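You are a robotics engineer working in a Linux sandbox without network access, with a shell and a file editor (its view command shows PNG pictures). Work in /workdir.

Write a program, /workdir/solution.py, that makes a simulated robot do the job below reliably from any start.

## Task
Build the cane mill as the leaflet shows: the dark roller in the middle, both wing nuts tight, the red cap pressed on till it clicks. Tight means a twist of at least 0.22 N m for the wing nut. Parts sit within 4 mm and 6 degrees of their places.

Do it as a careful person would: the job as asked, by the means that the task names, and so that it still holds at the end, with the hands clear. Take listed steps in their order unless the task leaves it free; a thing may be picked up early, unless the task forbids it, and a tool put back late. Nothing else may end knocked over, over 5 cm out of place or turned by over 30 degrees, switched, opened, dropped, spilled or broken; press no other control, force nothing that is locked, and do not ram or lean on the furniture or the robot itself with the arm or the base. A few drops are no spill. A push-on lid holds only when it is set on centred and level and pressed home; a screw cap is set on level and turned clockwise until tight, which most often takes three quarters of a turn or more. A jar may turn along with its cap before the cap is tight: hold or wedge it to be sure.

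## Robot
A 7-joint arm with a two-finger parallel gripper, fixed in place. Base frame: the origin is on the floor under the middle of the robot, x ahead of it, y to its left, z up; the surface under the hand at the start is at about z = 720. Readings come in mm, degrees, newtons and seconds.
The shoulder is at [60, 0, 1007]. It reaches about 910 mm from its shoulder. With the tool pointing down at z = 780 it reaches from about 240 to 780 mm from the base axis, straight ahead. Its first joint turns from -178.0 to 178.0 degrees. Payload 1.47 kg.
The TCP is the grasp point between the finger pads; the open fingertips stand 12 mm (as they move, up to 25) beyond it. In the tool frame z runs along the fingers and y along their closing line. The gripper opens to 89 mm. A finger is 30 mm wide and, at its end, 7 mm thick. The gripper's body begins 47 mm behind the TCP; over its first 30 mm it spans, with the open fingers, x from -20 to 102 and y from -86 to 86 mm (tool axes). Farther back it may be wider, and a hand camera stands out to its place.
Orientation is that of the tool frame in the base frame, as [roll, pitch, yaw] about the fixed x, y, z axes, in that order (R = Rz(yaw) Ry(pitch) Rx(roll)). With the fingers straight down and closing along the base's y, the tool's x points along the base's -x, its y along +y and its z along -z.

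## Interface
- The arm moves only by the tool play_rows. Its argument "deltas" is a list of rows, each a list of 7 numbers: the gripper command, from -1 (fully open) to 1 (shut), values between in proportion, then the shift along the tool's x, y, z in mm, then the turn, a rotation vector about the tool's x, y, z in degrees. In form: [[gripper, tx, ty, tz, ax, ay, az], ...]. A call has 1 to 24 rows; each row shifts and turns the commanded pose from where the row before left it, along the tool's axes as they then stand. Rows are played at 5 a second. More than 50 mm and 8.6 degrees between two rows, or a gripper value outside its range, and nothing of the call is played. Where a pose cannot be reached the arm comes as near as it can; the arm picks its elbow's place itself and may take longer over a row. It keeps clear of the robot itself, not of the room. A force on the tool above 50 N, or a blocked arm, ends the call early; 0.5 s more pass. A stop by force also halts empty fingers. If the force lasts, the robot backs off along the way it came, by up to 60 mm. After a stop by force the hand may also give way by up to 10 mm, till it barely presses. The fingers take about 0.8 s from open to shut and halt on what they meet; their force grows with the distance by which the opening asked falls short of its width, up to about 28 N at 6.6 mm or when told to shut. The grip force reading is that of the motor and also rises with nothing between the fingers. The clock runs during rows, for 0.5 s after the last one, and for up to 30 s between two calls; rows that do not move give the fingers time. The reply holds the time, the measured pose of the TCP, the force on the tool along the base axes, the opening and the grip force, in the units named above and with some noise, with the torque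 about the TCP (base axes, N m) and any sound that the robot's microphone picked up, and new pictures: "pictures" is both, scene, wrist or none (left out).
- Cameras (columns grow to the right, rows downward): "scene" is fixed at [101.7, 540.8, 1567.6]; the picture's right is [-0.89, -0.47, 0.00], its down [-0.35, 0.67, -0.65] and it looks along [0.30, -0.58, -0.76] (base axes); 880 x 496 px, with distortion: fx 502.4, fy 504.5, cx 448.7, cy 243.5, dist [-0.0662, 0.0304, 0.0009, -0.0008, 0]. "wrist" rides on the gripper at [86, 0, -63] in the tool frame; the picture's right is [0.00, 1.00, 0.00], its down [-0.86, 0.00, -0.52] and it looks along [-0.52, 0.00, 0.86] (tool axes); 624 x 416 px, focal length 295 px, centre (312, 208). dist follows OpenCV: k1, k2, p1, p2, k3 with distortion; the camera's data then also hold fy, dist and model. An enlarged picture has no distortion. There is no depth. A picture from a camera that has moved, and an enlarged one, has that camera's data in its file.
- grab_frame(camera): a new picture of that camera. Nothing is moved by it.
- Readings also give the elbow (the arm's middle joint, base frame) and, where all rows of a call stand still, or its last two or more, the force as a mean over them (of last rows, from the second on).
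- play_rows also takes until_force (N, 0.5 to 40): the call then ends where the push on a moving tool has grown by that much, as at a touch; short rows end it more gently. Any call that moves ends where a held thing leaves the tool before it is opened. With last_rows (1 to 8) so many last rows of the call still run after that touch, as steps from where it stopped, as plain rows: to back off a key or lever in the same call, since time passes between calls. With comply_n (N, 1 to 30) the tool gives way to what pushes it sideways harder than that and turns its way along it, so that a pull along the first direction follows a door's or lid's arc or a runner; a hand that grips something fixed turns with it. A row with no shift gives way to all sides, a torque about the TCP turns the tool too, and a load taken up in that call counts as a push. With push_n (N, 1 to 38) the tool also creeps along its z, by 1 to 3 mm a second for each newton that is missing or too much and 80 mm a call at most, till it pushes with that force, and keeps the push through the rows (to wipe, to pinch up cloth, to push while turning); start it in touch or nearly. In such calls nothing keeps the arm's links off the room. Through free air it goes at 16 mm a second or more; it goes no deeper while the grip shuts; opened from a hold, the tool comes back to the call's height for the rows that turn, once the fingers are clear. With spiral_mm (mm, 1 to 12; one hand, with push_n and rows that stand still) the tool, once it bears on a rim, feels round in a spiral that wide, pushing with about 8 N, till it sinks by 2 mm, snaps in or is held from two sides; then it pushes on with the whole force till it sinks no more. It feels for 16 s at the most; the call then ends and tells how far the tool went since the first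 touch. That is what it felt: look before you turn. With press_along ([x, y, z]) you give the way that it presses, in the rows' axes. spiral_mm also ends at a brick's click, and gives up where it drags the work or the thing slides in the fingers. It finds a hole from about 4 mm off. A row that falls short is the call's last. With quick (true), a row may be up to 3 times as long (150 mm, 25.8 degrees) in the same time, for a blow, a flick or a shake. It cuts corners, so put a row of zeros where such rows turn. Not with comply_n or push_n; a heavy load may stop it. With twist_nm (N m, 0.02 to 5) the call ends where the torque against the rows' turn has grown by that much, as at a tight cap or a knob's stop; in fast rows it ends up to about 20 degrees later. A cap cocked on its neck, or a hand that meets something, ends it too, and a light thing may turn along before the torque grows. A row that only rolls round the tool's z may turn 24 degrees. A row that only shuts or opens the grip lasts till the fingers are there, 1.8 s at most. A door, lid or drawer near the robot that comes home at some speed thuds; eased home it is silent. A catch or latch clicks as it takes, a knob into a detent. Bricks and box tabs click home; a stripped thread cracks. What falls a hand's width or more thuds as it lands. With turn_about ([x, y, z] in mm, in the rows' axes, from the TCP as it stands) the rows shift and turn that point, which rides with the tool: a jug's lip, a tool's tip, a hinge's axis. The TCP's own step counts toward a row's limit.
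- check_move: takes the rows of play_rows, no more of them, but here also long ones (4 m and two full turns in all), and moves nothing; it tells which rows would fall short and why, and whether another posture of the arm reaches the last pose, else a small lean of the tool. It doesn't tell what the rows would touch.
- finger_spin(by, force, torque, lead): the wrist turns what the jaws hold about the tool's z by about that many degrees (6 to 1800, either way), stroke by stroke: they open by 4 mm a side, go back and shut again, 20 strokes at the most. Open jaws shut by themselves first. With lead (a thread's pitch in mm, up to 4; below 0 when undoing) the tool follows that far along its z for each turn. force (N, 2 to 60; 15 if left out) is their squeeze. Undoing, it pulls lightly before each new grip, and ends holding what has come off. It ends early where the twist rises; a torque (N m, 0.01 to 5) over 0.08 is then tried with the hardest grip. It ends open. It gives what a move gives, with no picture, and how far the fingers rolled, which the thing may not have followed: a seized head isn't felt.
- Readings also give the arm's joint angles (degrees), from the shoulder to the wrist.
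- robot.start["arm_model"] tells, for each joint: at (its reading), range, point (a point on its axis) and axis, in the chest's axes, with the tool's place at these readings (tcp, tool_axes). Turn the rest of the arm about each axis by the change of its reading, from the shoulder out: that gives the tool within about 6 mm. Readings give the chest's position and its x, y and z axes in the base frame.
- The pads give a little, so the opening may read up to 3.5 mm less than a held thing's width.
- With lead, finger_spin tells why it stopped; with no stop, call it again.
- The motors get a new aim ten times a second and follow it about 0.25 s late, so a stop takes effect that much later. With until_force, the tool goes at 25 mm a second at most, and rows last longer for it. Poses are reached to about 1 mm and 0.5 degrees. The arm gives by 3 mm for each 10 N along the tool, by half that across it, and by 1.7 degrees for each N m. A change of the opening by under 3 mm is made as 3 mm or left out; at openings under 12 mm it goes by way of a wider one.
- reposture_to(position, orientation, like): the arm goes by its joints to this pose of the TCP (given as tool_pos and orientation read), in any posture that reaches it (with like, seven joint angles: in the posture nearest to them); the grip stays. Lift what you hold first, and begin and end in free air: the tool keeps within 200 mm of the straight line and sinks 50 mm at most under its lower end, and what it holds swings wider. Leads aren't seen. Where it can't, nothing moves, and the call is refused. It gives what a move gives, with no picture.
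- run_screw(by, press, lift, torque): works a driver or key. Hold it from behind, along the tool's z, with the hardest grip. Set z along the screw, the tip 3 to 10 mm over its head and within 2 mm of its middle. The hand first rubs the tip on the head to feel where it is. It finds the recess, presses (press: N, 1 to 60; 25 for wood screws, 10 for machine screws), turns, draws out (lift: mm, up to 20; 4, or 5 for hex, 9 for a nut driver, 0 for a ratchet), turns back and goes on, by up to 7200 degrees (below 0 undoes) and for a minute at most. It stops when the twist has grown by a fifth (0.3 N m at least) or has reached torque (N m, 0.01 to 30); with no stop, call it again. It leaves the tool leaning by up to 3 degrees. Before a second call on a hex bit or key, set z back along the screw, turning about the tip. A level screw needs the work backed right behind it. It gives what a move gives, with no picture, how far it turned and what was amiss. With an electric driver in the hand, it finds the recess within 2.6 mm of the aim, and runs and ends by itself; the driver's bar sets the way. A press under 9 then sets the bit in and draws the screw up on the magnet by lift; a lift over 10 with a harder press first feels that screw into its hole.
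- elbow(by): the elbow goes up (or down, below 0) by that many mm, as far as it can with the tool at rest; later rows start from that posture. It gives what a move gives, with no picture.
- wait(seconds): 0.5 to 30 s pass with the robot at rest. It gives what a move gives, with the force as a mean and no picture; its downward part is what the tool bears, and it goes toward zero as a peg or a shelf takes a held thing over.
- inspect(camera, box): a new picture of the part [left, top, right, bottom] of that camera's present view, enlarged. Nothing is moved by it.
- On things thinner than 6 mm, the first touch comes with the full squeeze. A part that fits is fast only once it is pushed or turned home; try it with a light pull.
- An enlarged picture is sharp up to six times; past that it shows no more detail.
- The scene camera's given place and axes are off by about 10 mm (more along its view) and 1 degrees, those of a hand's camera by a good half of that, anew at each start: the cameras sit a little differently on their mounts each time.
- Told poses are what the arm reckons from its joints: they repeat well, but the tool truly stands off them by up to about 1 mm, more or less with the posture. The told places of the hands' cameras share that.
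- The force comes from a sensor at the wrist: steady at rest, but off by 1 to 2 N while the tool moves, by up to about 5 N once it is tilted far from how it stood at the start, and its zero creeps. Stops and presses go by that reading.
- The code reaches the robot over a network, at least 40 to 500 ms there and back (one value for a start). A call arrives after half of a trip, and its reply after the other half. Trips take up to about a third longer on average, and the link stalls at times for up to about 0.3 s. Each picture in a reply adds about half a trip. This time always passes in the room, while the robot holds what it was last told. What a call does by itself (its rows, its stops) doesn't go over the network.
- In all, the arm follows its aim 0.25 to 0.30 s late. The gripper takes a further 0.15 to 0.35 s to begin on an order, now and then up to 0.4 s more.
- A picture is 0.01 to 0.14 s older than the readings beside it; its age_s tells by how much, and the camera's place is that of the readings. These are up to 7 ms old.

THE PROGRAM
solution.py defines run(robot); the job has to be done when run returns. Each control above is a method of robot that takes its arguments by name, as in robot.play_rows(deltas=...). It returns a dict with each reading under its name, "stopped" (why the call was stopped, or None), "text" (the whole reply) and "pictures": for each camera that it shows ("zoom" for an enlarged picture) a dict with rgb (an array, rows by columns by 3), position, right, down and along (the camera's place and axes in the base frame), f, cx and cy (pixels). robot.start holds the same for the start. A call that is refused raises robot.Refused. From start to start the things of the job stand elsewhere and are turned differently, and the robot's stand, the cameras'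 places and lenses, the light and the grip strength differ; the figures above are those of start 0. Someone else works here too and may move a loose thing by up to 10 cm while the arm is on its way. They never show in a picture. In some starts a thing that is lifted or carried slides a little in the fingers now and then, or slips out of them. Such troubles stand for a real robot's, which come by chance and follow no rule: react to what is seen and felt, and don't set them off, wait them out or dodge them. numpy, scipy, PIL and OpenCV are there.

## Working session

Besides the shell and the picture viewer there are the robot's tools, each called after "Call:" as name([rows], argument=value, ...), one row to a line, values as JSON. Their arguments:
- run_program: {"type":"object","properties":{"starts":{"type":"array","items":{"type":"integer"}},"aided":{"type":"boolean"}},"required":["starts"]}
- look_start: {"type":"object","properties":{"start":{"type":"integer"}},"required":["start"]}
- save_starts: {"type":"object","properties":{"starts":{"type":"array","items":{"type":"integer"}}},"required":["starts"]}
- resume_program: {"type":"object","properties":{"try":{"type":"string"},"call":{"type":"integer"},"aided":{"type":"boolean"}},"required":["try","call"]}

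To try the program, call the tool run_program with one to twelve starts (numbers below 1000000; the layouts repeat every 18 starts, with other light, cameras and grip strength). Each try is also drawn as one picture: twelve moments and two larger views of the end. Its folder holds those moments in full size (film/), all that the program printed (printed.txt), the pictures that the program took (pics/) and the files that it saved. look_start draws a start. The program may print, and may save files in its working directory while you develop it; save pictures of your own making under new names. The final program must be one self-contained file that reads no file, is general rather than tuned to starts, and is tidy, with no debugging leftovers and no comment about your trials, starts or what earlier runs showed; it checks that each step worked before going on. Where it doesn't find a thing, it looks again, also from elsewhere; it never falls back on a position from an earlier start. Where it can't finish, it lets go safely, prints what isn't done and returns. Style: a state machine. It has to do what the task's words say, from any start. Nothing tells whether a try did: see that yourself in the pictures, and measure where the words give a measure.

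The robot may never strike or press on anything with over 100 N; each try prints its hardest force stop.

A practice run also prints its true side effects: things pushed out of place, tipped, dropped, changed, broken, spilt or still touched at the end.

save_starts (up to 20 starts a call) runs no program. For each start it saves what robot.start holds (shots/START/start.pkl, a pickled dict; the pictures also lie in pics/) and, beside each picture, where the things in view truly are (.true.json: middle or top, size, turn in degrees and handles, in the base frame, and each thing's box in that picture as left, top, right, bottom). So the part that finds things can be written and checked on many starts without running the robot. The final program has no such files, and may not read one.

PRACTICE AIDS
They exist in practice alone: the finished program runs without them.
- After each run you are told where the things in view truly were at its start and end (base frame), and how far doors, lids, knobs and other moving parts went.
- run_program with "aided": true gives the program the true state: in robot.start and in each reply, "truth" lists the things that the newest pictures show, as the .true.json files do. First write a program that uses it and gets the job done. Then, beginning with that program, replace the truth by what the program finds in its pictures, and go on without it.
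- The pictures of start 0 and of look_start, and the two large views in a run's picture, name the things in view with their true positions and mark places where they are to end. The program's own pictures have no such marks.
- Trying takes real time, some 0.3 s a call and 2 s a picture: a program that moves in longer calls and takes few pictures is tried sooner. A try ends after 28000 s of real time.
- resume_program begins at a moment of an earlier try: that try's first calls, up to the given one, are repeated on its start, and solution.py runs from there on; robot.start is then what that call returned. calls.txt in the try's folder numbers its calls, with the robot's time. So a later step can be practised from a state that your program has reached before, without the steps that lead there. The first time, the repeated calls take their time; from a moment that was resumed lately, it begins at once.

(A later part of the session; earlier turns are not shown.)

```bash
cd /workdir/dev; cat src/30_vision.py src/35_finding.py
```

```text
# --------------------------------------------------------------------------------------
# Pictures, and the fitting of shapes to their edges
# --------------------------------------------------------------------------------------

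EDGE_STEP = 0.025       # slope of the tones per pixel that counts as half an edge


def sample(image, uv):
    """Bilinear samples of an image at pixel places uv (..., 2)."""
    flat = uv.reshape(-1, 2).astype(np.float32)
    padded = np.resize(flat, (-(-len(flat) // 512) * 512, 2)).reshape(-1, 512, 2)
    values = cv2.remap(image, padded, None, cv2.INTER_LINEAR, borderMode=cv2.BORDER_REPLICATE)
    return values.reshape(padded.shape[0] * 512, -1)[:len(flat)].reshape(*uv.shape[:-1], -1)


class View:
    """A picture of the hand's camera, with the pose of the tool that took it."""

    def __init__(self, picture, hand_eye, opening):
        self.rgb = np.asarray(picture["rgb"])
        self.f = picture["f"]
        self.centre = np.array([picture["cx"], picture["cy"]]) - 0.5
        axes = np.c_[picture["right"], picture["down"], picture["along"]]
        told = pose(picture["position"], Rotation.from_matrix(axes).as_matrix())
        self.tool = told @ inverse(NOMINAL_HAND_EYE)
        self.hand_eye, self.opening = hand_eye, opening
        light = np.log(cv2.GaussianBlur(self.rgb.astype(np.float32), (0, 0), 0.9) + 14.0)
        r, g, b = cv2.split(light)
        self.tones = cv2.merge([(r + g + b) / 3, 1.5 * (r - g), 1.2 * (g - b)])
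        self._ridges = {}

    @property
    def camera(self):
        return self.tool @ self.hand_eye

    def pixels(self, in_camera):
        return self.centre + self.f * in_camera[..., :2] / np.maximum(in_camera[..., 2:], 1.0)

    def project(self, points):
        return self.pixels(apply(inverse(self.camera), points))

    def contains(self, uv, border=3):
        height, width = self.rgb.shape[:2]
        return np.all((uv > border) & (uv < (width - border, height - border)), axis=-1)

    def scale(self, point):
        """Pixels per mm at a point."""
        return self.f / max(apply(inverse(self.camera), point)[2], 30.0)

    def on_level(self, uv, z):
        """Where the rays through these pixels meet the level z."""
        rays = np.c_[(np.atleast_2d(uv) - self.centre) / self.f, np.ones(len(np.atleast_2d(uv)))]
        rays, eye = rays @ self.camera[:3, :3].T, self.camera[:3, 3]
        return eye + rays * ((z - eye[2]) / np.minimum(rays[:, 2:], -1e-3))

    def silhouette(self, shape, T, paint=None):
        """The pixels that a shape covers, or those of its solids that have this paint."""
        mask = np.zeros(self.rgb.shape[:2], np.uint8)
        for solid in shape.solids:
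            if paint in (None, solid.paint):
                uv = np.clip(self.project(apply(T, solid.corners)), -20000, 20000)
                cv2.fillConvexPoly(mask, cv2.convexHull(np.round(uv).astype(np.int32)), 1)
        return mask

    def hidden(self, points, others):
        """Which points the fingers or the other things, as (shape, pose) pairs, hide."""
        hidden = np.zeros(len(points), bool)
        for shape, T in [(finger_shape(self.opening, 1.0), self.tool), *others]:
            back = inverse(T)
            hidden |= shape.hides(apply(back, points), apply(back, self.camera[:3, 3]))
        return hidden

    def outline(self, shape, T, others=(), most=500):
        """Points and directions (in the shape's frame) of its edges that this view shows."""
        edges = shape.edges[shape.seen_edges(apply(inverse(T), self.camera[:3, 3]))]
        edges = edges[self.contains(self.project(apply(T, edges[:, :3])))]
        edges = edges[np.linspace(0, len(edges) - 1, min(most, len(edges))).astype(int)]
        edges = edges[~self.hidden(apply(T, edges[:, :3]), others)]
        return edges[:, :3], edges[:, 3:6]

    def normals(self, in_camera, directions):
        along = self.pixels(in_camera + 0.1 * directions) - self.pixels(in_camera)
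        return unit(along)[..., ::-1] * (1, -1)

    def ridges(self, blur):
        """For eight directions, how much each pixel looks like an edge across it."""
        blur = max(1, int(round(blur)))
        if blur not in self._ridges:
            gx, gy = (cv2.Sobel(self.tones, -1, *d, scale=1 / 8) for d in ((1, 0), (0, 1)))
            xx, xy, yy = (gx * gx).sum(2), (gx * gy).sum(2), (gy * gy).sum(2)
            power = np.hypot(xx - yy, 2 * xy)
            strength, direction = power / (power + EDGE_STEP ** 2), np.arctan2(2 * xy, xx - yy)
            grow = cv2.getStructuringElement(cv2.MORPH_ELLIPSE, (blur | 1, blur | 1))
            layers = [strength * np.maximum(np.cos(direction - k * np.pi / 4), 0) ** 2
                      for k in range(8)]
            self._ridges[blur] = np.array([cv2.GaussianBlur(cv2.dilate(m, grow), (0, 0), blur / 2)
                                           for m in layers])
        return self._ridges[blur]

    def edge_scores(self, points, directions, poses, blur):
        """For each pose, how well the outline lies on edges of the picture (0 to 1)."""
        T = (inverse(self.camera) @ poses).astype(np.float32)
        R = T[:, :3, :3].transpose(0, 2, 1)
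        at = points.astype(np.float32) @ R + T[:, None, :3, 3]
        uv, n = self.pixels(at), self.normals(at, directions.astype(np.float32) @ R)
        layer = np.round(np.arctan2(n[..., 1], n[..., 0]) * 8 / np.pi).astype(int) % 8
        inside = self.contains(uv, 1)
        u, v = np.moveaxis(np.round(uv * inside[..., None]).astype(int), -1, 0)
        return np.where(inside, self.ridges(blur)[layer, v, u], 0.2).mean(1)

    def nearest_edges(self, uv, n, reach):
        """Along each normal: the offset of the likeliest edge, and its strength (0 to 1)."""
        steps = np.arange(-int(2 * reach + 3), int(2 * reach + 3) + 1)
        line = uv[:, None] + n[:, None] * steps[:, None]
        side = (n[:, ::-1] * (1.5, -1.5))[:, None]
        tones = sum(sample(self.tones, line + k * side) for k in (-1, 0, 1)) / 3
        slope = np.linalg.norm(tones[:, 2:] - tones[:, :-2], axis=2) / 2
        before, here, after = slope[:, :-2], slope[:, 1:-1], slope[:, 2:]
        peak = (here >= before) & (here > after)
        offset = steps[2:-2] + 0.5 * (before - after) / np.minimum(before - 2 * here + after, -1e-6)
        strength = peak * here ** 2 / (here ** 2 + EDGE_STEP ** 2)
        best = np.argmax(strength * here ** 0.25 * np.exp(-0.5 * (offset / reach) ** 2), axis=1)
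        pick = np.arange(len(uv)), best
        return np.where(peak[pick], offset[pick], 0.0), strength[pick]


def settle_on_edges(sightings, spread, reach):
    """Find the unknowns that lay outlines on the pictures' edges.

    A sighting is (view, points, directions, place), where place(unknowns) gives the pose of
    the outline in the camera. The unknowns are expected within spread of zero, and the
    outlines within reach (mm) of their edges. Returns the unknowns and, for each sighting,
    the share of its outline that lies on an edge.
    """
    spread = np.asarray(spread, float)
    unknowns, nudges = np.zeros(len(spread)), np.eye(len(spread)) * 0.01
    for now in np.r_[np.geomspace(max(reach, 0.3), 0.3, 6), 0.3, 0.3]:
        H, g, support = np.diag(spread ** -2), -unknowns / spread ** 2, []
        for view, points, directions, place in sightings:
            if len(points) < 5:
                support.append(0.0)
                continue
            T = place(unknowns)
            at = apply(T, points)
            uv, n = view.pixels(at), view.normals(at, directions @ T[:3, :3].T)
            scale = view.f / np.median(at[:, 2])
            width = max(now * scale, 1.2)
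            offset, strength = view.nearest_edges(uv, n, width)
            J = np.array([np.sum((view.pixels(apply(place(unknowns + d), points)) - uv) * n, 1)
                          for d in nudges]).T / 0.01
            weight = strength / (1 + (offset / width) ** 2) ** 2
            weight *= min(1.0, 150 / len(points)) / width ** 2
            H, g = H + J.T @ (J * weight[:, None]), g + J.T @ (weight * offset)
            support.append(float(np.mean(strength * (np.abs(offset) < 1.5 * width))))
        unknowns = unknowns + np.linalg.solve(H, g)
    return unknowns, support


def nudged(T, axes, about, six):
    """T shifted (mm) and turned (degrees) along the given axes, about a point."""
    return shifted(turned(T, axes @ six[3:], about), axes @ six[:3])


def fit_pose(views, shape, T, spread, others=(), reach=1.5, axes=np.eye(3), about=None):
    """Refine a pose; spread holds how far it may shift and turn along the axes."""
    free = np.flatnonzero(spread)
    about = apply(T, shape.middle) if about is None else about
    spreads = np.asarray(spread, float)[free]

    def moved(unknowns):
        return nudged(T, axes, about, np.eye(6)[:, free] @ unknowns)

    sightings = [(v, *v.outline(shape, T, others), lambda u, back=inverse(v.camera): back @ moved(u))
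                 for v in views]
    unknowns, support = settle_on_edges(sightings, spreads, reach)
    counts = [len(s[1]) for s in sightings]
    return moved(unknowns), float(np.dot(support, counts) / max(sum(counts), 1))


def search_pose(views, shape, T, span, step, yaws=(0.0,), others=()):
    """The best pose on a level grid round T, and its edge score."""
    ticks = np.arange(-np.ceil(span / step), np.ceil(span / step) + 1) * step
    shifts = np.array([(x, y, 0) for x in ticks for y in ticks if np.hypot(x, y) <= span + step])
    middle, best = apply(T, shape.middle), (-1.0, T)
    for yaw in yaws:
        start = turned(T, UP * yaw, middle)
        poses = np.repeat(start[None], len(shifts), 0)
        poses[:, :3, 3] += shifts
        total, count = np.zeros(len(poses)), 0
        for view in views:
            points, directions = view.outline(shape, start, others, most=160)
            if len(points) > 10:
                blur = step * view.scale(middle)
                total += len(points) * view.edge_scores(points, directions, poses, blur)
                count += len(points)
        if count and total.max() / count > best[0]:
            best = total.max() / count, poses[total.argmax()]
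    return best[1], float(best[0])


# --------------------------------------------------------------------------------------
# Finding things: colours suggest places, edges confirm them
# --------------------------------------------------------------------------------------

# Ranges of lightness, warmth and greenness, measured from those of the table.
PAINTS = {
    "table": ((-0.9, 0.4), (-0.09, 0.13), (-0.045, 0.06)),
    "red": ((-1.7, 0.3), (0.55, 2.5), (-2.5, -0.55)),
    "plate": ((-1.5, -0.2), (0.28, 0.8), (-0.55, -0.1)),
    "yellow": ((-1.4, 0.3), (0.1, 0.5), (0.48, 2.5)),
    "brass": ((-1.3, 0.4), (0.1, 0.5), (0.11, 0.5)),
    "wood": ((-0.68, 0.3), (0.14, 0.42), (-0.1, 0.11)),
    "dark": ((-1.5, -0.5), (0.04, 0.32), (-0.17, 0.05)),
    "black": ((-2.5, -0.5), (-0.22, 0.04), (-0.2, 0.0)),
    "steel": ((-0.85, 0.8), (-0.17, 0.2), (-0.3, -0.05)),
    "paper": ((-0.9, 0.6), (-0.15, 0.15), (-0.3, -0.045)),
}
SOFTNESS = (0.06, 0.015, 0.012)
CELL = 4.0
MAP_X, MAP_Y = np.arange(140.0, 920.0, CELL), np.arange(-760.0, 760.0, CELL)


def colours(view):
    light, warmth, green_over_blue = cv2.split(view.tones)
    return cv2.merge([light, warmth, green_over_blue - warmth])


def warp_to_map(view, image, z):
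    """A picture as it falls on the map's cells at the level z."""
    cells = np.array([[CELL, 0, MAP_X[0]], [0, CELL, MAP_Y[0]], [0, 0, z], [0, 0, 1]])
    lens = np.array([[view.f, 0, view.centre[0]], [0, view.f, view.centre[1]], [0, 0, 1]])
    return cv2.warpPerspective(image, lens @ (inverse(view.camera) @ cells)[:3],
                               (len(MAP_X), len(MAP_Y)), flags=cv2.INTER_LINEAR | cv2.WARP_INVERSE_MAP)


def table_hue(views):
    """The commonest hue in the middle of the workplace."""
    x, y = np.meshgrid(MAP_X, MAP_Y)
    middle = (np.abs(x - 480) < 170) & (np.abs(y) < 400)
    tones = np.vstack([warp_to_map(v, colours(v), TABLE)[middle] for v in views])
    return np.median(tones[tones[:, 0] > np.median(tones[tones[:, 0] > 3, 0]), 1:], axis=0)


def rack_holes(rack):
    return [rack.pose @ pose((0, k * RACK_PITCH, 6.5)) for k in (-1, 0, 1)]


class Finder:
    """Looks for things in a set of views; what it knows already is left out of the search."""

    def __init__(self, views, hue, known=(), table=None):
        self.views, self.known, self.maps = views, [], {}
        self.paints = [self._paints(v, hue) for v in views]
        self.free = [dict.fromkeys(PAINTS, 1 - v.silhouette(finger_shape(v.opening, 4.0), v.tool))
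                     for v in views]
        self.table = self._table_outline() if table is None else table
        self.on_table = cv2.fillConvexPoly(np.zeros((len(MAP_Y), len(MAP_X)), np.uint8), np.round(
            (self.table - (MAP_X[0], MAP_Y[0])) / CELL).astype(np.int32), 1)
        for thing in known:
            self.explain(thing)

    @staticmethod
    def _paints(view, hue):
        """For each paint, how well each pixel fits it (0 to 255), judged by the table round it."""
        coarse = colours(view)[4::8, 4::8]
        bare = np.all(np.abs(coarse[..., 1:] - hue) < (0.09, 0.035), axis=2)
        bare &= coarse[..., 0] > coarse[..., 0].mean() - 0.3
        usual = np.array([np.median(coarse[bare, 0] if bare.any() else coarse[..., 0]), *hue], np.float32)
        near = cv2.GaussianBlur(np.float32(np.dstack([coarse - usual, bare]) * bare[..., None]),
                                (0, 0), view.f / 90)
        ground = cv2.resize(usual + near[..., :3] / (near[..., 3:] + 0.1), view.rgb.shape[1::-1])
        tones, shares = cv2.split(colours(view) - ground), {}
        for paint, ranges in PAINTS.items():
            inside = np.minimum.reduce([np.minimum(tone - low, high - tone) / soft
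                                        for tone, (low, high), soft in zip(tones, ranges, SOFTNESS)])
            shares[paint] = np.uint8(255 * np.clip(0.5 + inside / 4, 0, 1))
        return shares

    def _table_outline(self):
        bare = cv2.morphologyEx(np.uint8(self.level("table", TABLE) > 0.5), cv2.MORPH_OPEN, np.ones((5, 5)))
        labels, count = ndimage.label(bare)
        if not count:
            raise Trouble("the table was not seen")
        cells = np.argwhere(labels == np.argmax(np.bincount(labels.ravel())[1:]) + 1)[:, ::-1]
        return cv2.boxPoints(cv2.minAreaRect(np.float32(cells))) * CELL + (MAP_X[0], MAP_Y[0])

    def explain(self, thing):
        self.known.append(thing)
        own = {s.paint for s in thing.kind.shape.solids}
        alike = {"wood": {"dark", "brass"}, "yellow": {"brass", "wood"}, "brass": {"wood", "dark"},
                 "black": {"steel"}, "steel": {"black"}, "plate": {"dark"}, "paper": set(PAINTS)}
        for view, free in zip(self.views, self.free):
            covered = cv2.dilate(view.silhouette(*thing.body), np.ones((5, 5), np.uint8))
            for paint in own.union(*(alike.get(p, ()) for p in own)) & set(PAINTS):
                free[paint] = free[paint] & ~covered
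        self.maps.clear()

    def level(self, paint, z):
        """For each cell at the level z, the share of the views in which it has this paint."""
        if (paint, z) not in self.maps:
            total = sum(warp_to_map(v, cv2.merge([p[paint] * f[paint], 255 * f[paint]]), z) / np.float32(255)
                        for v, p, f in zip(self.views, self.paints, self.free))
            self.maps[paint, z] = total[..., 0] / (total[..., 1] + 0.15)
        return self.maps[paint, z]

    def colour_scores(self, shape, R, yaws):
        """How well level cuts through a resting shape match the colours, by yaw and cell."""
        T = resting(shape, R)
        reach = int(shape.radius / CELL) + 4
        ticks = np.arange(-reach, reach + 1) * CELL
        grid = np.stack(np.meshgrid(ticks, ticks), -1).reshape(-1, 2)
        top = apply(T, shape.corners)[:, 2].max()
        scores, weight = np.zeros((len(yaws), len(MAP_Y), len(MAP_X)), np.float32), 0
        for z in [z for z in TABLE + np.array([3, 10, 20, 36, 55, 75]) if z < top]:
            points = apply(inverse(T), np.c_[grid, np.full(len(grid), z)])
            gap = shape.distance(points).reshape(len(ticks), -1)
            rim = (gap > 3) & (gap < 10)
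            for paint in {s.paint for s in shape.solids}:
                cut = Shape([s for s in shape.solids if s.paint == paint]).distance(points, holes=True)
                cut = cut.reshape(gap.shape) < 0.5
                if cut.any():
                    kernel = np.float32(cut - 0.6 * rim * cut.sum() / rim.sum())
                    for score, yaw in zip(scores, yaws):
                        spun = cv2.warpAffine(kernel, cv2.getRotationMatrix2D((reach, reach), -yaw, 1),
                                              kernel.shape)
                        score += cv2.filter2D(self.level(paint, z), -1, spun)
                    weight += cut.sum()
        return scores * self.on_table / weight

    def guesses(self, kind, rests, most):
        """Likely poses, as (colour score, rest, pose), in groups that share a place."""
        options = []
        for rest in rests:
            period = kind.period if rest % 180 == 0 else 360
            yaws = np.arange(0, period if period > 90 else 1, max(7.5, 600 / kind.shape.radius))
            if kind is MILL:        # its spout faces the robot
                yaws = np.arange(-40.0, 41.0, 4.0)
            scores = self.colour_scores(kind.shape, turn(X * rest), yaws)
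            options.append((rest, scores.max(0), yaws[scores.argmax(0)]))
        best, groups = np.max([o[1] for o in options], axis=0), []
        x, y = np.meshgrid(MAP_X, MAP_Y)
        while len(groups) < most and best.max() > 0.1:
            peak = np.unravel_index(best.argmax(), best.shape)
            near = np.hypot(x - x[peak], y - y[peak]) < max(24.0, 0.5 * kind.shape.radius)
            group = []
            for rest, scores, yaws in options:
                cell = np.unravel_index((scores * near).argmax(), best.shape)
                if scores[cell] > 0.65 * best[peak]:
                    R = turn(UP * yaws[cell]) @ turn(X * rest)
                    group.append((float(scores[cell]), rest, resting(kind.shape, R, x[cell], y[cell])))
                scores[near] = 0
            groups.append(group)
            best[near] = 0
        return groups

    def best_views(self, shape, T, most=4):
        corners = apply(T, shape.corners[::3])
        shown = [np.mean(v.contains(v.project(corners)) & ~v.hidden(corners, ())) for v in self.views]
        return [self.views[i] for i in np.argsort(shown)[::-1][:most] if shown[i] > 0.6 * max(shown) > 0]

    def confirm(self, kind, T):
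        """Lay a guess on the edges. Returns the pose and the share of its outline that is there."""
        shape, views = kind.shape, self.best_views(kind.shape, T)
        if not views:
            return T, 0.0
        others = [t.body for t in self.known if t.kind is not kind]
        upright = abs(T[2, 2]) > 0.99
        if upright and kind.period in (0, 90):
            yaws = np.arange(0, max(kind.period, 1), 7.5)
        else:
            yaws = np.linspace(-1, 1, 7) * max(4.0, 500 / shape.radius)
        span = max(10.0, shape.radius / 10)
        T, _ = search_pose(views, shape, T, span, span / 5, yaws, others)
        T, support = fit_pose(views, shape, T, (3, 3, 0, 0, 0, 4), others, reach=span / 5)
        if kind.grips:      # a loose part may lean on something
            free, free_support = fit_pose(views, shape, T, (3, 3, 4, 5, 5, 4), others, reach=3.5)
            if free_support > support + 0.05 and apply(free, shape.corners)[:, 2].min() > TABLE - 3:
                return free, free_support - 0.03
        return T, support

    def clashes(self, thing):
        """Whether a thing would lie in one that is known."""
        points = apply(thing.pose, thing.kind.shape.edges[::5, :3])
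        return any(np.mean(t.kind.shape.distance(apply(inverse(t.pose), points), holes=True) < -1.5) > 0.1
                   or t.kind is thing.kind and np.linalg.norm(t.middle - thing.middle) < 18
                   for t in self.known)

    def seats(self, kind):
        """Guesses that the colour maps cannot give: in the rack, in the strainer's holder."""
        if kind is STRAINERS:
            return [[(1.0, 0, t.pose @ pose((0, 0, 4.6)))] for t in self.known if t.kind is BLOCK]
        holes = [T for t in self.known if t.kind is STAND and kind in (KINGS, PALES) for T in rack_holes(t)]
        return [[(self.paint_share(kind.shape, T), 0, T)] for T in holes]

    def paint_share(self, shape, T):
        """How much of a shape's main solid shows its paint."""
        masks = [v.silhouette(Shape(shape.solids[:1]), T) > 0 for v in self.views]
        shown = np.concatenate([p[shape.solids[0].paint][m] for p, m in zip(self.paints, masks)])
        return float(shown.sum() / 255 / max(len(shown), 1))

    def find(self, kind, count, rests=None, least=0.55):
        """Up to so many things of a kind, which are known from then on."""
        ranked, sure = [], 0
        seats = self.seats(kind)
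        groups = seats + self.guesses(kind, rests or kind.rests, count + 3)
        for group in sorted(groups, key=lambda g: -max(g)[0]):
            if sure >= count:
                break
            for colour, _, guess in group:
                T, support = self.confirm(kind, guess)
                usual = abs(angle_between(T[:3, 2], UP) - kind.rests[0]) < 10
                support += 0.15 * any(group is seat for seat in seats) - 0.04 * (not usual)
                ranked.append((support + min(colour - 0.3, 0), Thing(kind, T), colour))
            sure += max(r[0] for r in ranked[-len(group):]) > 0.75
        found = []
        for score, thing, colour in sorted(ranked, key=lambda r: -r[0]):
            take = len(found) < count and score > least and not self.clashes(thing)
            if take:
                found.append(thing)
                self.explain(thing)
        return found


def find_leaflet(views, mill):
    """The leaflet leans on its stand somewhere behind the mill."""
    T, _ = search_pose(views, LEAFLET, mill.pose @ pose((170, 0, 0)), 140, 8, (-12, -8, -4, 0, 4, 8, 12))
    T, _ = search_pose(views, LEAFLET, T, 16, 3, (-3, -2, -1, 0, 1, 2, 3))
    return Thing(SHEET, fit_pose(views, LEAFLET, T, (4, 4, 0, 0, 0, 2), reach=4)[0])


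def calibrate(views, mill):
    """How the camera really sits on the hand and where the mill is, from close views of its base.

    Returns the camera's pose on the hand, the mill's pose and the least support of a view.
    """
    spread = np.array([6, 6, 6, 0.7, 0.7, 0.7, 10, 10, 1])

    def poses(unknowns):
        return (nudged(hand_eye, np.eye(3), hand_eye[:3, 3], unknowns[:6]),
                nudged(mill, np.eye(3), mill[:3, 3], np.r_[unknowns[6:8], 0, 0, 0, unknowns[8]]))

    def in_camera(unknowns, view):
        camera, base = poses(unknowns)
        return inverse(view.tool @ camera) @ base

    def misfit(unknowns):
        errors = [(v.pixels(apply(in_camera(unknowns, v), marks)) - uv).ravel() / v.scale(mill[:3, 3])
                  for v, uv in zip(views, seen)]
        return np.concatenate([*errors, unknowns / spread])

    hand_eye, marks, seen = views[0].hand_eye, np.c_[rect(-30, 30, -70, 70), np.full(4, 40)], []
    for view in views:      # each view for itself first: the told camera may be far off
        T, _ = search_pose([view], BASE, mill, 26, 2, (-3, -1.5, 0, 1.5, 3))
        T, _ = fit_pose([view], BASE, T, (3, 3, 5, 0.5, 0.5, 1), reach=3)
        seen.append(view.project(apply(T, marks)))
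    hand_eye, mill = poses(least_squares(misfit, np.zeros(len(spread)), loss="cauchy").x)
    for reach in (2.0, 0.8):
        for view in views:
            view.hand_eye = hand_eye
        sightings = [(v, *v.outline(BASE, mill), functools.partial(in_camera, view=v)) for v in views]
        unknowns, support = settle_on_edges(sightings, spread, reach)
        hand_eye, mill = poses(unknowns)
    return hand_eye, mill, min(support)
```

```bash
cd /workdir/dev; cat src/40_arm.py src/45_planning.py
```

```text
# --------------------------------------------------------------------------------------
# The arm
# --------------------------------------------------------------------------------------

SHOULDER = np.array([60.0, 0.0, 1007.0])
FULL_OPENING = 88.8
TOOL_DOWN = np.diag([-1.0, 1.0, -1.0])


def polar_pose(azimuth, radius, z, lean_out, lean_left, spin):
    """A tool pose about the shoulder. With no spin the camera is on the outer side."""
    around = turn(UP * azimuth)
    R = around @ turn((lean_left, -lean_out, 0)) @ turn(UP * (180 - spin)) @ TOOL_DOWN
    return pose(around @ (radius, 0, z) + SHOULDER * (1, 1, 0), R)


def polar_of(T):
    out = T[:3, 3] - SHOULDER
    R = turn(UP * -heading(out)) @ T[:3, :3]
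    lean = unit(np.cross(-UP, R[:, 2])) * angle_between(-UP, R[:, 2])
    spin = wrap(-heading(turn(-lean) @ R[:, 0]))
    return np.array([heading(out), np.hypot(*out[:2]), T[2, 3], -lean[1], lean[0], spin])


def between(a, b, step=40.0, turn_step=8.0):
    """Poses on the straight way from a (left out) to b."""
    shift, rotvec = b[:3, 3] - a[:3, 3], turn_of(b[:3, :3] @ a[:3, :3].T)
    count = int(np.ceil(max(np.linalg.norm(shift) / step, np.linalg.norm(rotvec) / turn_step, 1)))
    return [pose(a[:3, 3] + t * shift, turn(t * rotvec) @ a[:3, :3])
            for t in np.arange(1, count + 1) / count]


def round_about(a, b, step=40.0, turn_step=7.0):
    """Poses from a (left out) round the shoulder to b, never across the wrist's end stop."""
    ends = polar_of(a), polar_of(b)
    fine = [polar_pose(*p) for p in np.linspace(*ends, 9)]
    need = max(max(np.linalg.norm(q[:3, 3] - p[:3, 3]) / step,
                   np.linalg.norm(turn_of(p[:3, :3].T @ q[:3, :3])) / turn_step)
               for p, q in zip(fine, fine[1:]))
    return [polar_pose(*p) for p in np.linspace(*ends, int(8 * need) + 2)[1:]]


class Kinematics:
    """Joint angles for tool poses, with the elbow kept up."""

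    def __init__(self, start):
        model, chest = start["arm_model"], start["chest position"]
        self.at, self.axes = np.array(model["at"]), unit(model["axis"])
        self.points = np.add(model["point"], chest)
        self.tool = pose(np.add(model["tcp"], chest), np.array(model["tool_axes"]).T)
        self.low, self.high = (np.array(model["range"]) + (10, -10)).T
        self.low[[1, 3]], self.high[3] = (-45.0, 33.0), 179.0   # not far back, stretched or folded

    def forward(self, q):
        """Tool poses, and the joints' points and axes, for rows of joint angles."""
        T, points, axes = np.tile(np.eye(4), (len(q), 1, 1)), [], []
        for point, axis, angles in zip(self.points, self.axes, (q - self.at).T):
            points.append(T[:, :3, :3] @ point + T[:, :3, 3])
            axes.append(T[:, :3, :3] @ axis)
            joint = np.tile(np.eye(4), (len(q), 1, 1))
            joint[:, :3, :3] = turn(angles[:, None] * axis)
            joint[:, :3, 3] = point - joint[:, :3, :3] @ point
            T = T @ joint
        return T @ self.tool, np.stack(points, 1), np.stack(axes, 1)

    def solve(self, poses, near=None):
        """Joint angles, the joints' points, and whether each pose is reached."""
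        poses = np.asarray(poses)
        q = np.array([(p[0], 20, 0, 100, 0, 60 - p[3], p[5]) if near is None else near
                      for p in map(polar_of, poses)])
        ease = np.array([1, 1, 0.15, 1, 1, 1, 1])
        for _ in range(25):
            q = np.clip(q, self.low, self.high)
            T, points, axes = self.forward(q)
            error = np.c_[(poses[:, :3, 3] - T[:, :3, 3]) / 300,
                          np.radians(turn_of(poses[:, :3, :3] @ T[:, :3, :3].transpose(0, 2, 1)))]
            if np.abs(error).max() < 1e-3:
                break
            J = np.concatenate([np.cross(axes, T[:, None, :3, 3] - points) / 300, axes], axis=2)
            J = J * ease[:, None]
            gain = np.linalg.solve(J.transpose(0, 2, 1) @ J + 1e-3 * np.eye(6), error[..., None])
            step = np.degrees(J @ gain)[..., 0] * ease
            q = q + step / np.maximum(1, np.abs(step).max(1, keepdims=True) / 20)
        return q, points, np.abs(error).max(1) < 4e-3


class Arm:
    """The robot's controls, in terms of tool poses."""

    def __init__(self, robot):
        self.robot, self.reply = robot, robot.start
        self.kinematics = Kinematics(robot.start)
        self.hand_eye = NOMINAL_HAND_EYE
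        self.aim, self.jaws = self.tool, FULL_OPENING       # the pose and the opening asked

    @property
    def tool(self):
        R = Rotation.from_euler("xyz", self.reply["orientation"], degrees=True).as_matrix()
        return pose(self.reply["tool_pos"], R)

    @property
    def opening(self):
        return self.reply["width"]

    @property
    def force(self):
        return np.array(self.reply["contact_force"])

    def call(self, control, **arguments):
        try:
            self.reply = getattr(self.robot, control)(**arguments)
        except self.robot.Refused as refusal:
            raise Trouble(f"{control} was refused: {refusal}") from None
        return self.reply["stopped"]

    def row(self, step=np.eye(4)):
        return [float(v) for v in (1 - 2 * self.jaws / FULL_OPENING, *step[:3, 3], *turn_of(step[:3, :3]))]

    def follow(self, poses, rest=0, **options):
        """Move through poses and rest for some rows; returns why it was stopped, if it was."""
        poses = [*poses, *[(poses or [self.aim])[-1]] * rest]
        for first in range(0, len(poses), 24):
            path = [self.aim, *poses[first:first + 24]]
            rows = [self.row(inverse(a) @ b) for a, b in zip(path, path[1:])]
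            stopped = self.call("play_rows", deltas=rows, **options)
            self.aim = path[-1]
            if stopped and "row's line" in stopped:
                fine = [T for a, b in zip(path, path[1:]) for T in between(a, b, 0.5, 0.5)]
                self.aim = min(fine, key=lambda T: sum(self.miss(T)))
            elif stopped or "push_n" in options or "comply_n" in options:
                self.aim = self.tool
            if stopped:
                return stopped
        return None

    def move(self, goal, step=40.0, rest=0, **options):
        return self.follow(between(self.aim, goal, step), rest, **options)

    def miss(self, goal):
        """How far (mm, degrees) the tool is from a pose."""
        return (float(np.linalg.norm(goal[:3, 3] - self.tool[:3, 3])),
                float(np.linalg.norm(turn_of(goal[:3, :3].T @ self.tool[:3, :3]))))

    def set_jaws(self, opening):
        self.jaws = float(np.clip(opening, 0.0, FULL_OPENING))
        self.follow([], rest=3)

    def reposture(self, goal, joints=None):
        """Go by the joints to a pose high above the table, with the elbow up."""
        joints = self.kinematics.solve([goal])[0][0] if joints is None else joints
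        angles = Rotation.from_matrix(goal[:3, :3]).as_euler("xyz", degrees=True)
        stopped = self.call("reposture_to", position=goal[:3, 3].tolist(), orientation=angles.tolist(),
                            like=joints.tolist())
        self.aim = self.tool if stopped else goal
        return stopped

    def look(self, window=None):
        """A view from the hand's camera, enlarged to a window of its picture if one is given."""
        if window is None:
            picture = self.robot.grab_frame(camera="wrist")["pictures"]["wrist"]
        else:
            box_ = [int(round(v)) for v in window]
            picture = self.robot.inspect(camera="wrist", box=box_)["pictures"]["zoom"]
        return View(picture, self.hand_eye, self.opening)

    def look_at(self, points, margin=12.0):
        """A view enlarged to some points, with a margin (mm) round them."""
        lens = self.robot.start["pictures"]["wrist"]
        size = np.array(lens["rgb"].shape[1::-1])
        seen = apply(inverse(self.tool @ self.hand_eye), points)
        scale = lens["f"] / np.maximum(seen[:, 2:], 30.0)
        uv = (lens["cx"], lens["cy"]) + seen[:, :2] * scale
        low, high = (uv - margin * scale).min(0).clip(0, size), (uv + margin * scale).max(0).clip(0, size)
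        span = size * np.clip(((high - low) / size).max(), 1 / 5, 1)
        corner = np.clip((low + high - span) / 2, 0, size - span)
        return self.look([*corner, *(corner + span)])


# --------------------------------------------------------------------------------------
# Planning: where the hand fits, and how to hold a part
# --------------------------------------------------------------------------------------

HOVER = 90.0            # the hand comes straight down on a part from this height
STEEPEST = 61.0         # the most that the tool may lean


@dataclass(eq=False)
class Hold:
    """A way to hold a part: the tool's pose in the part's frame."""
    grip: Grip
    tool: np.ndarray
    cost: float
    straight: bool          # fit to build the part in with


@dataclass(eq=False)
class Way:
    """How the tool leaves a pose: straight up to a corner, and on to a pose over everything."""
    corner: np.ndarray
    top: np.ndarray
    joints: np.ndarray      # at the top


@dataclass(eq=False)
class Plan:
    """Take a thing with the tool at pick, and let go of it with the tool at drop."""
    thing: Thing
    hold: Hold
    pick: np.ndarray
    opening: float
    drop: np.ndarray
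    cost: float


@functools.lru_cache(maxsize=None)
def holds(kind):
    found = []
    tilts = [0, 180] + [s * t for s in SIDES for t in (10, 20, 33, 45, 57, 70, 80, 90, 105, 123, 135, 150)]
    for rank, grip in enumerate(kind.grips):
        down = np.c_[np.cross(grip.across, -UP), grip.across, -UP]
        phases = range(0, kind.period or 1, 15 if grip.round else 180)
        for phase, tilt, bite, side in itertools.product(phases, tilts, grip.bites, (0, 5, -5, 9, -9)):
            if side == 0 or tilt % 90:
                tool = (pose(grip.at, turn(UP * phase) @ down @ turn(Y * tilt))
                        @ pose((side, 0, bite - fingertip(grip.width))))
                cost = 2 * rank + 0.4 * (grip.bites[0] - bite) + 0.15 * abs(side)
                found.append(Hold(grip, tool, cost, rank == 0 and tilt == 0))
    return sorted(found, key=lambda hold: hold.cost)


def copies(T, period):
    """The poses that come to the same for a thing with this period."""
    return [T @ pose(yaw=yaw) for yaw in range(0, 360, period or 15)]


def lean(tool):
    return angle_between(tool[:3, 2], -UP)


class World:
    """The things on the table, and the room that they leave for the arm."""

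    def __init__(self, kinematics):
        self.kinematics, self.things, self.table = kinematics, [], None

    def all(self, kind):
        return [t for t in self.things if t.kind is kind]

    def loose(self, kind=None):
        return [t for t in self.things if t.kind.grips and not t.built_in and kind in (None, t.kind)]

    def without(self, *things):
        return [t for t in self.things if t not in things]

    @staticmethod
    def clearance(body, things, most):
        return min([most] + [gap(body, t.body, most) for t in things])

    def posture(self, tools, near=None):
        """Joint angles for poses that follow each other, with the wrist and forearm clear; or None."""
        near = self.kinematics.solve(tools[:1])[0][0] if near is None else near
        angles, joints, reached = self.kinematics.solve(tools, near)
        if not reached.all() or np.abs(np.diff(angles, axis=0)).max(initial=0) > 45:
            return None
        line = np.vstack([np.r_[np.linspace(j[3], j[5], 12), np.linspace(j[5], apply(tool, UP * -190), 5)]
                          for j, tool in zip(joints, tools)])
        if line[:, 2].min() < TABLE + 75 or any(
                t.kind.shape.nearest(apply(inverse(t.pose), line), 75) < 75 for t in self.things):
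            return None
        return angles

    def way_up(self, tool, rise, things, load=None, near=None):
        """A way from a pose, straight up by rise at least; load is a body in the tool's frame."""
        bodies = [(finger_shape(40.0), pose()), (hand_shape(FULL_OPENING), pose())] + [load] * bool(load)
        ceiling = max([TABLE + 160] + [heights(t.body)[1] for t in things if t.kind is not SHEET]) + 65
        full = max(rise, ceiling - min(heights((shape, tool @ T))[0] for shape, T in bodies))
        azimuth, radius, z, *attitude = polar_of(tool)
        radii = sorted({float(np.clip(radius, 300, 600)), 600, 540, 470, 400}, key=lambda r: abs(r - radius))
        for r, up in itertools.product(radii, (full, (full + rise) / 2, rise)):
            corner, top = shifted(tool, UP * up), polar_pose(azimuth, r, z + full, *attitude)
            angles = self.posture([tool, *between(tool, corner, 60), *between(corner, top, 60)], near)
            if angles is not None and all(self.clearance((shape, at @ T), things, 12) >= 12
                                          for at in between(corner, top, 20) for shape, T in bodies):
                return Way(corner, top, angles[-1])
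        return None

    def crowding(self, tool, openings, part, things):
        """A cost for how tight it is for the hand round a part (a body); None if it does not fit."""
        fixed = [t for t in things if t.built_in or t.kind is MILL]
        loose = [t for t in things if t not in fixed]
        cost = 0.0
        for opening in openings:
            fingers, hand = (finger_shape(opening), tool), (hand_shape(opening), tool)
            if heights(fingers)[0] < TABLE + 1.2 or heights(hand)[0] < TABLE + 6:
                return None
            for body, near, least, ample in ((fingers, fixed, 0.8, 4), (fingers, loose, 1.5, 8),
                                             (hand, things, 4, 20)):
                room = self.clearance(body, near, ample)
                if room < least:
                    return None
                cost += 2 * (1 - room / ample) ** 2
        hand, fingers = (hand_shape(max(openings)), tool), (finger_shape(max(openings)), tool)
        if gap(hand, part, 4) < 4 or gap(fingers, part, 1) < 1 or gap(hand, (ROBOT_COLUMN, pose()), 30) < 30:
            return None
        return cost

    def best_pose(self, kind, hold, places, things, plays, rise, budget):
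        """The cheapest (cost, tool, opening) for a hold on a part at one of the places, or None."""
        tools = np.array(places) @ hold.tool
        leans = np.degrees(np.arccos(np.clip(-tools[:, 2, 2], -1, 1)))
        usable = np.flatnonzero((leans < STEEPEST) & (0.06 * leans < budget))
        if not len(usable):
            return None
        angles, _, reached = self.kinematics.solve(tools[usable])
        costs = {k: 0.06 * leans[k] + (q[6] / 150) ** 4 + 2 * (abs(q[5]) < 12)
                 for k, q in zip(usable[reached], angles[reached])}
        best, load = None, (kind.shape, inverse(hold.tool))
        for k in sorted(costs, key=costs.get):
            for rank, play in enumerate(plays):
                openings = hold.grip.width, min(hold.grip.width + 2 * play, FULL_OPENING)
                if costs[k] + rank >= budget:
                    break
                tight = self.crowding(tools[k], openings, (kind.shape, places[k]), things)
                if tight is not None and costs[k] + rank + tight < budget:
                    if not self.way_up(tools[k], rise, things, load):
                        break
                    best = costs[k] + rank + tight, tools[k], openings[1]
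                    budget = best[0] - 0.1
        return best

    def transfer(self, thing, places, rise=HOVER, straight=False, budget=30.0):
        """The cheapest plan that takes a thing to one of the places, or None."""
        kind, others, best = thing.kind, self.without(thing), None
        sources = copies(thing.pose, kind.period)
        turning = 0.06 * abs(thing.tilt - angle_between(places[0][:3, 2], UP))
        for hold in holds(kind):
            if hold.cost + turning >= budget:
                break
            if straight and not hold.straight or not any(lean(T @ hold.tool) < STEEPEST for T in places):
                continue
            pick = self.best_pose(kind, hold, sources, others, (8, 4), HOVER, budget - hold.cost)
            drop = pick and self.best_pose(kind, hold, places, others, (3,), rise, budget - hold.cost - pick[0])
            if drop:
                best = Plan(thing, hold, pick[1], pick[2], drop[1], hold.cost + pick[0] + drop[0])
                budget = best.cost - 0.2
        return best

    def free_spots(self, thing, most=4):
        """Places on the table with much room round them, well within reach."""
        spots = np.array([polar_pose(azimuth, radius, TABLE, 0, 0, 0)[:3, 3]
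                          for azimuth in range(-66, 67, 3) for radius in range(350, 620, 20)])
        inside = np.array([cv2.pointPolygonTest(np.float32(self.table), tuple(s[:2]), True) for s in spots])
        room = np.min([cKDTree(apply(t.pose, t.kind.shape.samples)[:, :2]).query(spots[:, :2])[0]
                       for t in self.without(thing)], axis=0)
        score = np.minimum(np.minimum(room, inside), 140) - 0.02 * np.linalg.norm(spots - thing.middle, axis=1)
        score[np.minimum(room, inside - 20) < thing.kind.shape.radius / 2 + 25] = -np.inf
        chosen = []
        while len(chosen) < most and np.isfinite(score.max()):
            chosen.append(spots[score.argmax()])
            score[np.linalg.norm(spots - chosen[-1], axis=1) < 100] = -np.inf
        return chosen

    def stand_up(self, thing):
        """A plan that sets a thing upright where it is easy to take: in the rack, or on a free spot."""
        shape, racks = thing.kind.shape, self.all(STAND) * (thing.kind in (KINGS, PALES))
        holes = [T for rack in racks for T in rack_holes(rack)
                 if self.clearance((shape, T), self.without(thing, rack), 10) >= 10]
        spots = [[resting(shape, np.eye(3), *spot[:2])] for spot in self.free_spots(thing)]
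        for group in filter(None, [holes, *spots]):
            plan = self.transfer(thing, [P for T in group for P in copies(T, 0)])
            if plan:
                return plan
        return None

    def lay_over(self, thing):
        """A plan that lays a thing on its side on a free spot, in such a way that it can be stood up."""
        for spot, aside in itertools.product(self.free_spots(thing), (0, 60, -60, 110, -110)):
            R = turn(UP * (heading(spot - SHOULDER) - 90 + aside)) @ turn(X * 90)
            lying, now = resting(thing.kind.shape, R, *spot[:2]), thing.pose
            thing.pose = lying
            onward = self.transfer(thing, copies(resting(thing.kind.shape, np.eye(3), *spot[:2]), 0))
            thing.pose = now
            plan = onward and self.transfer(thing, copies(lying, thing.kind.period))
            if plan:
                return plan
        return None
```

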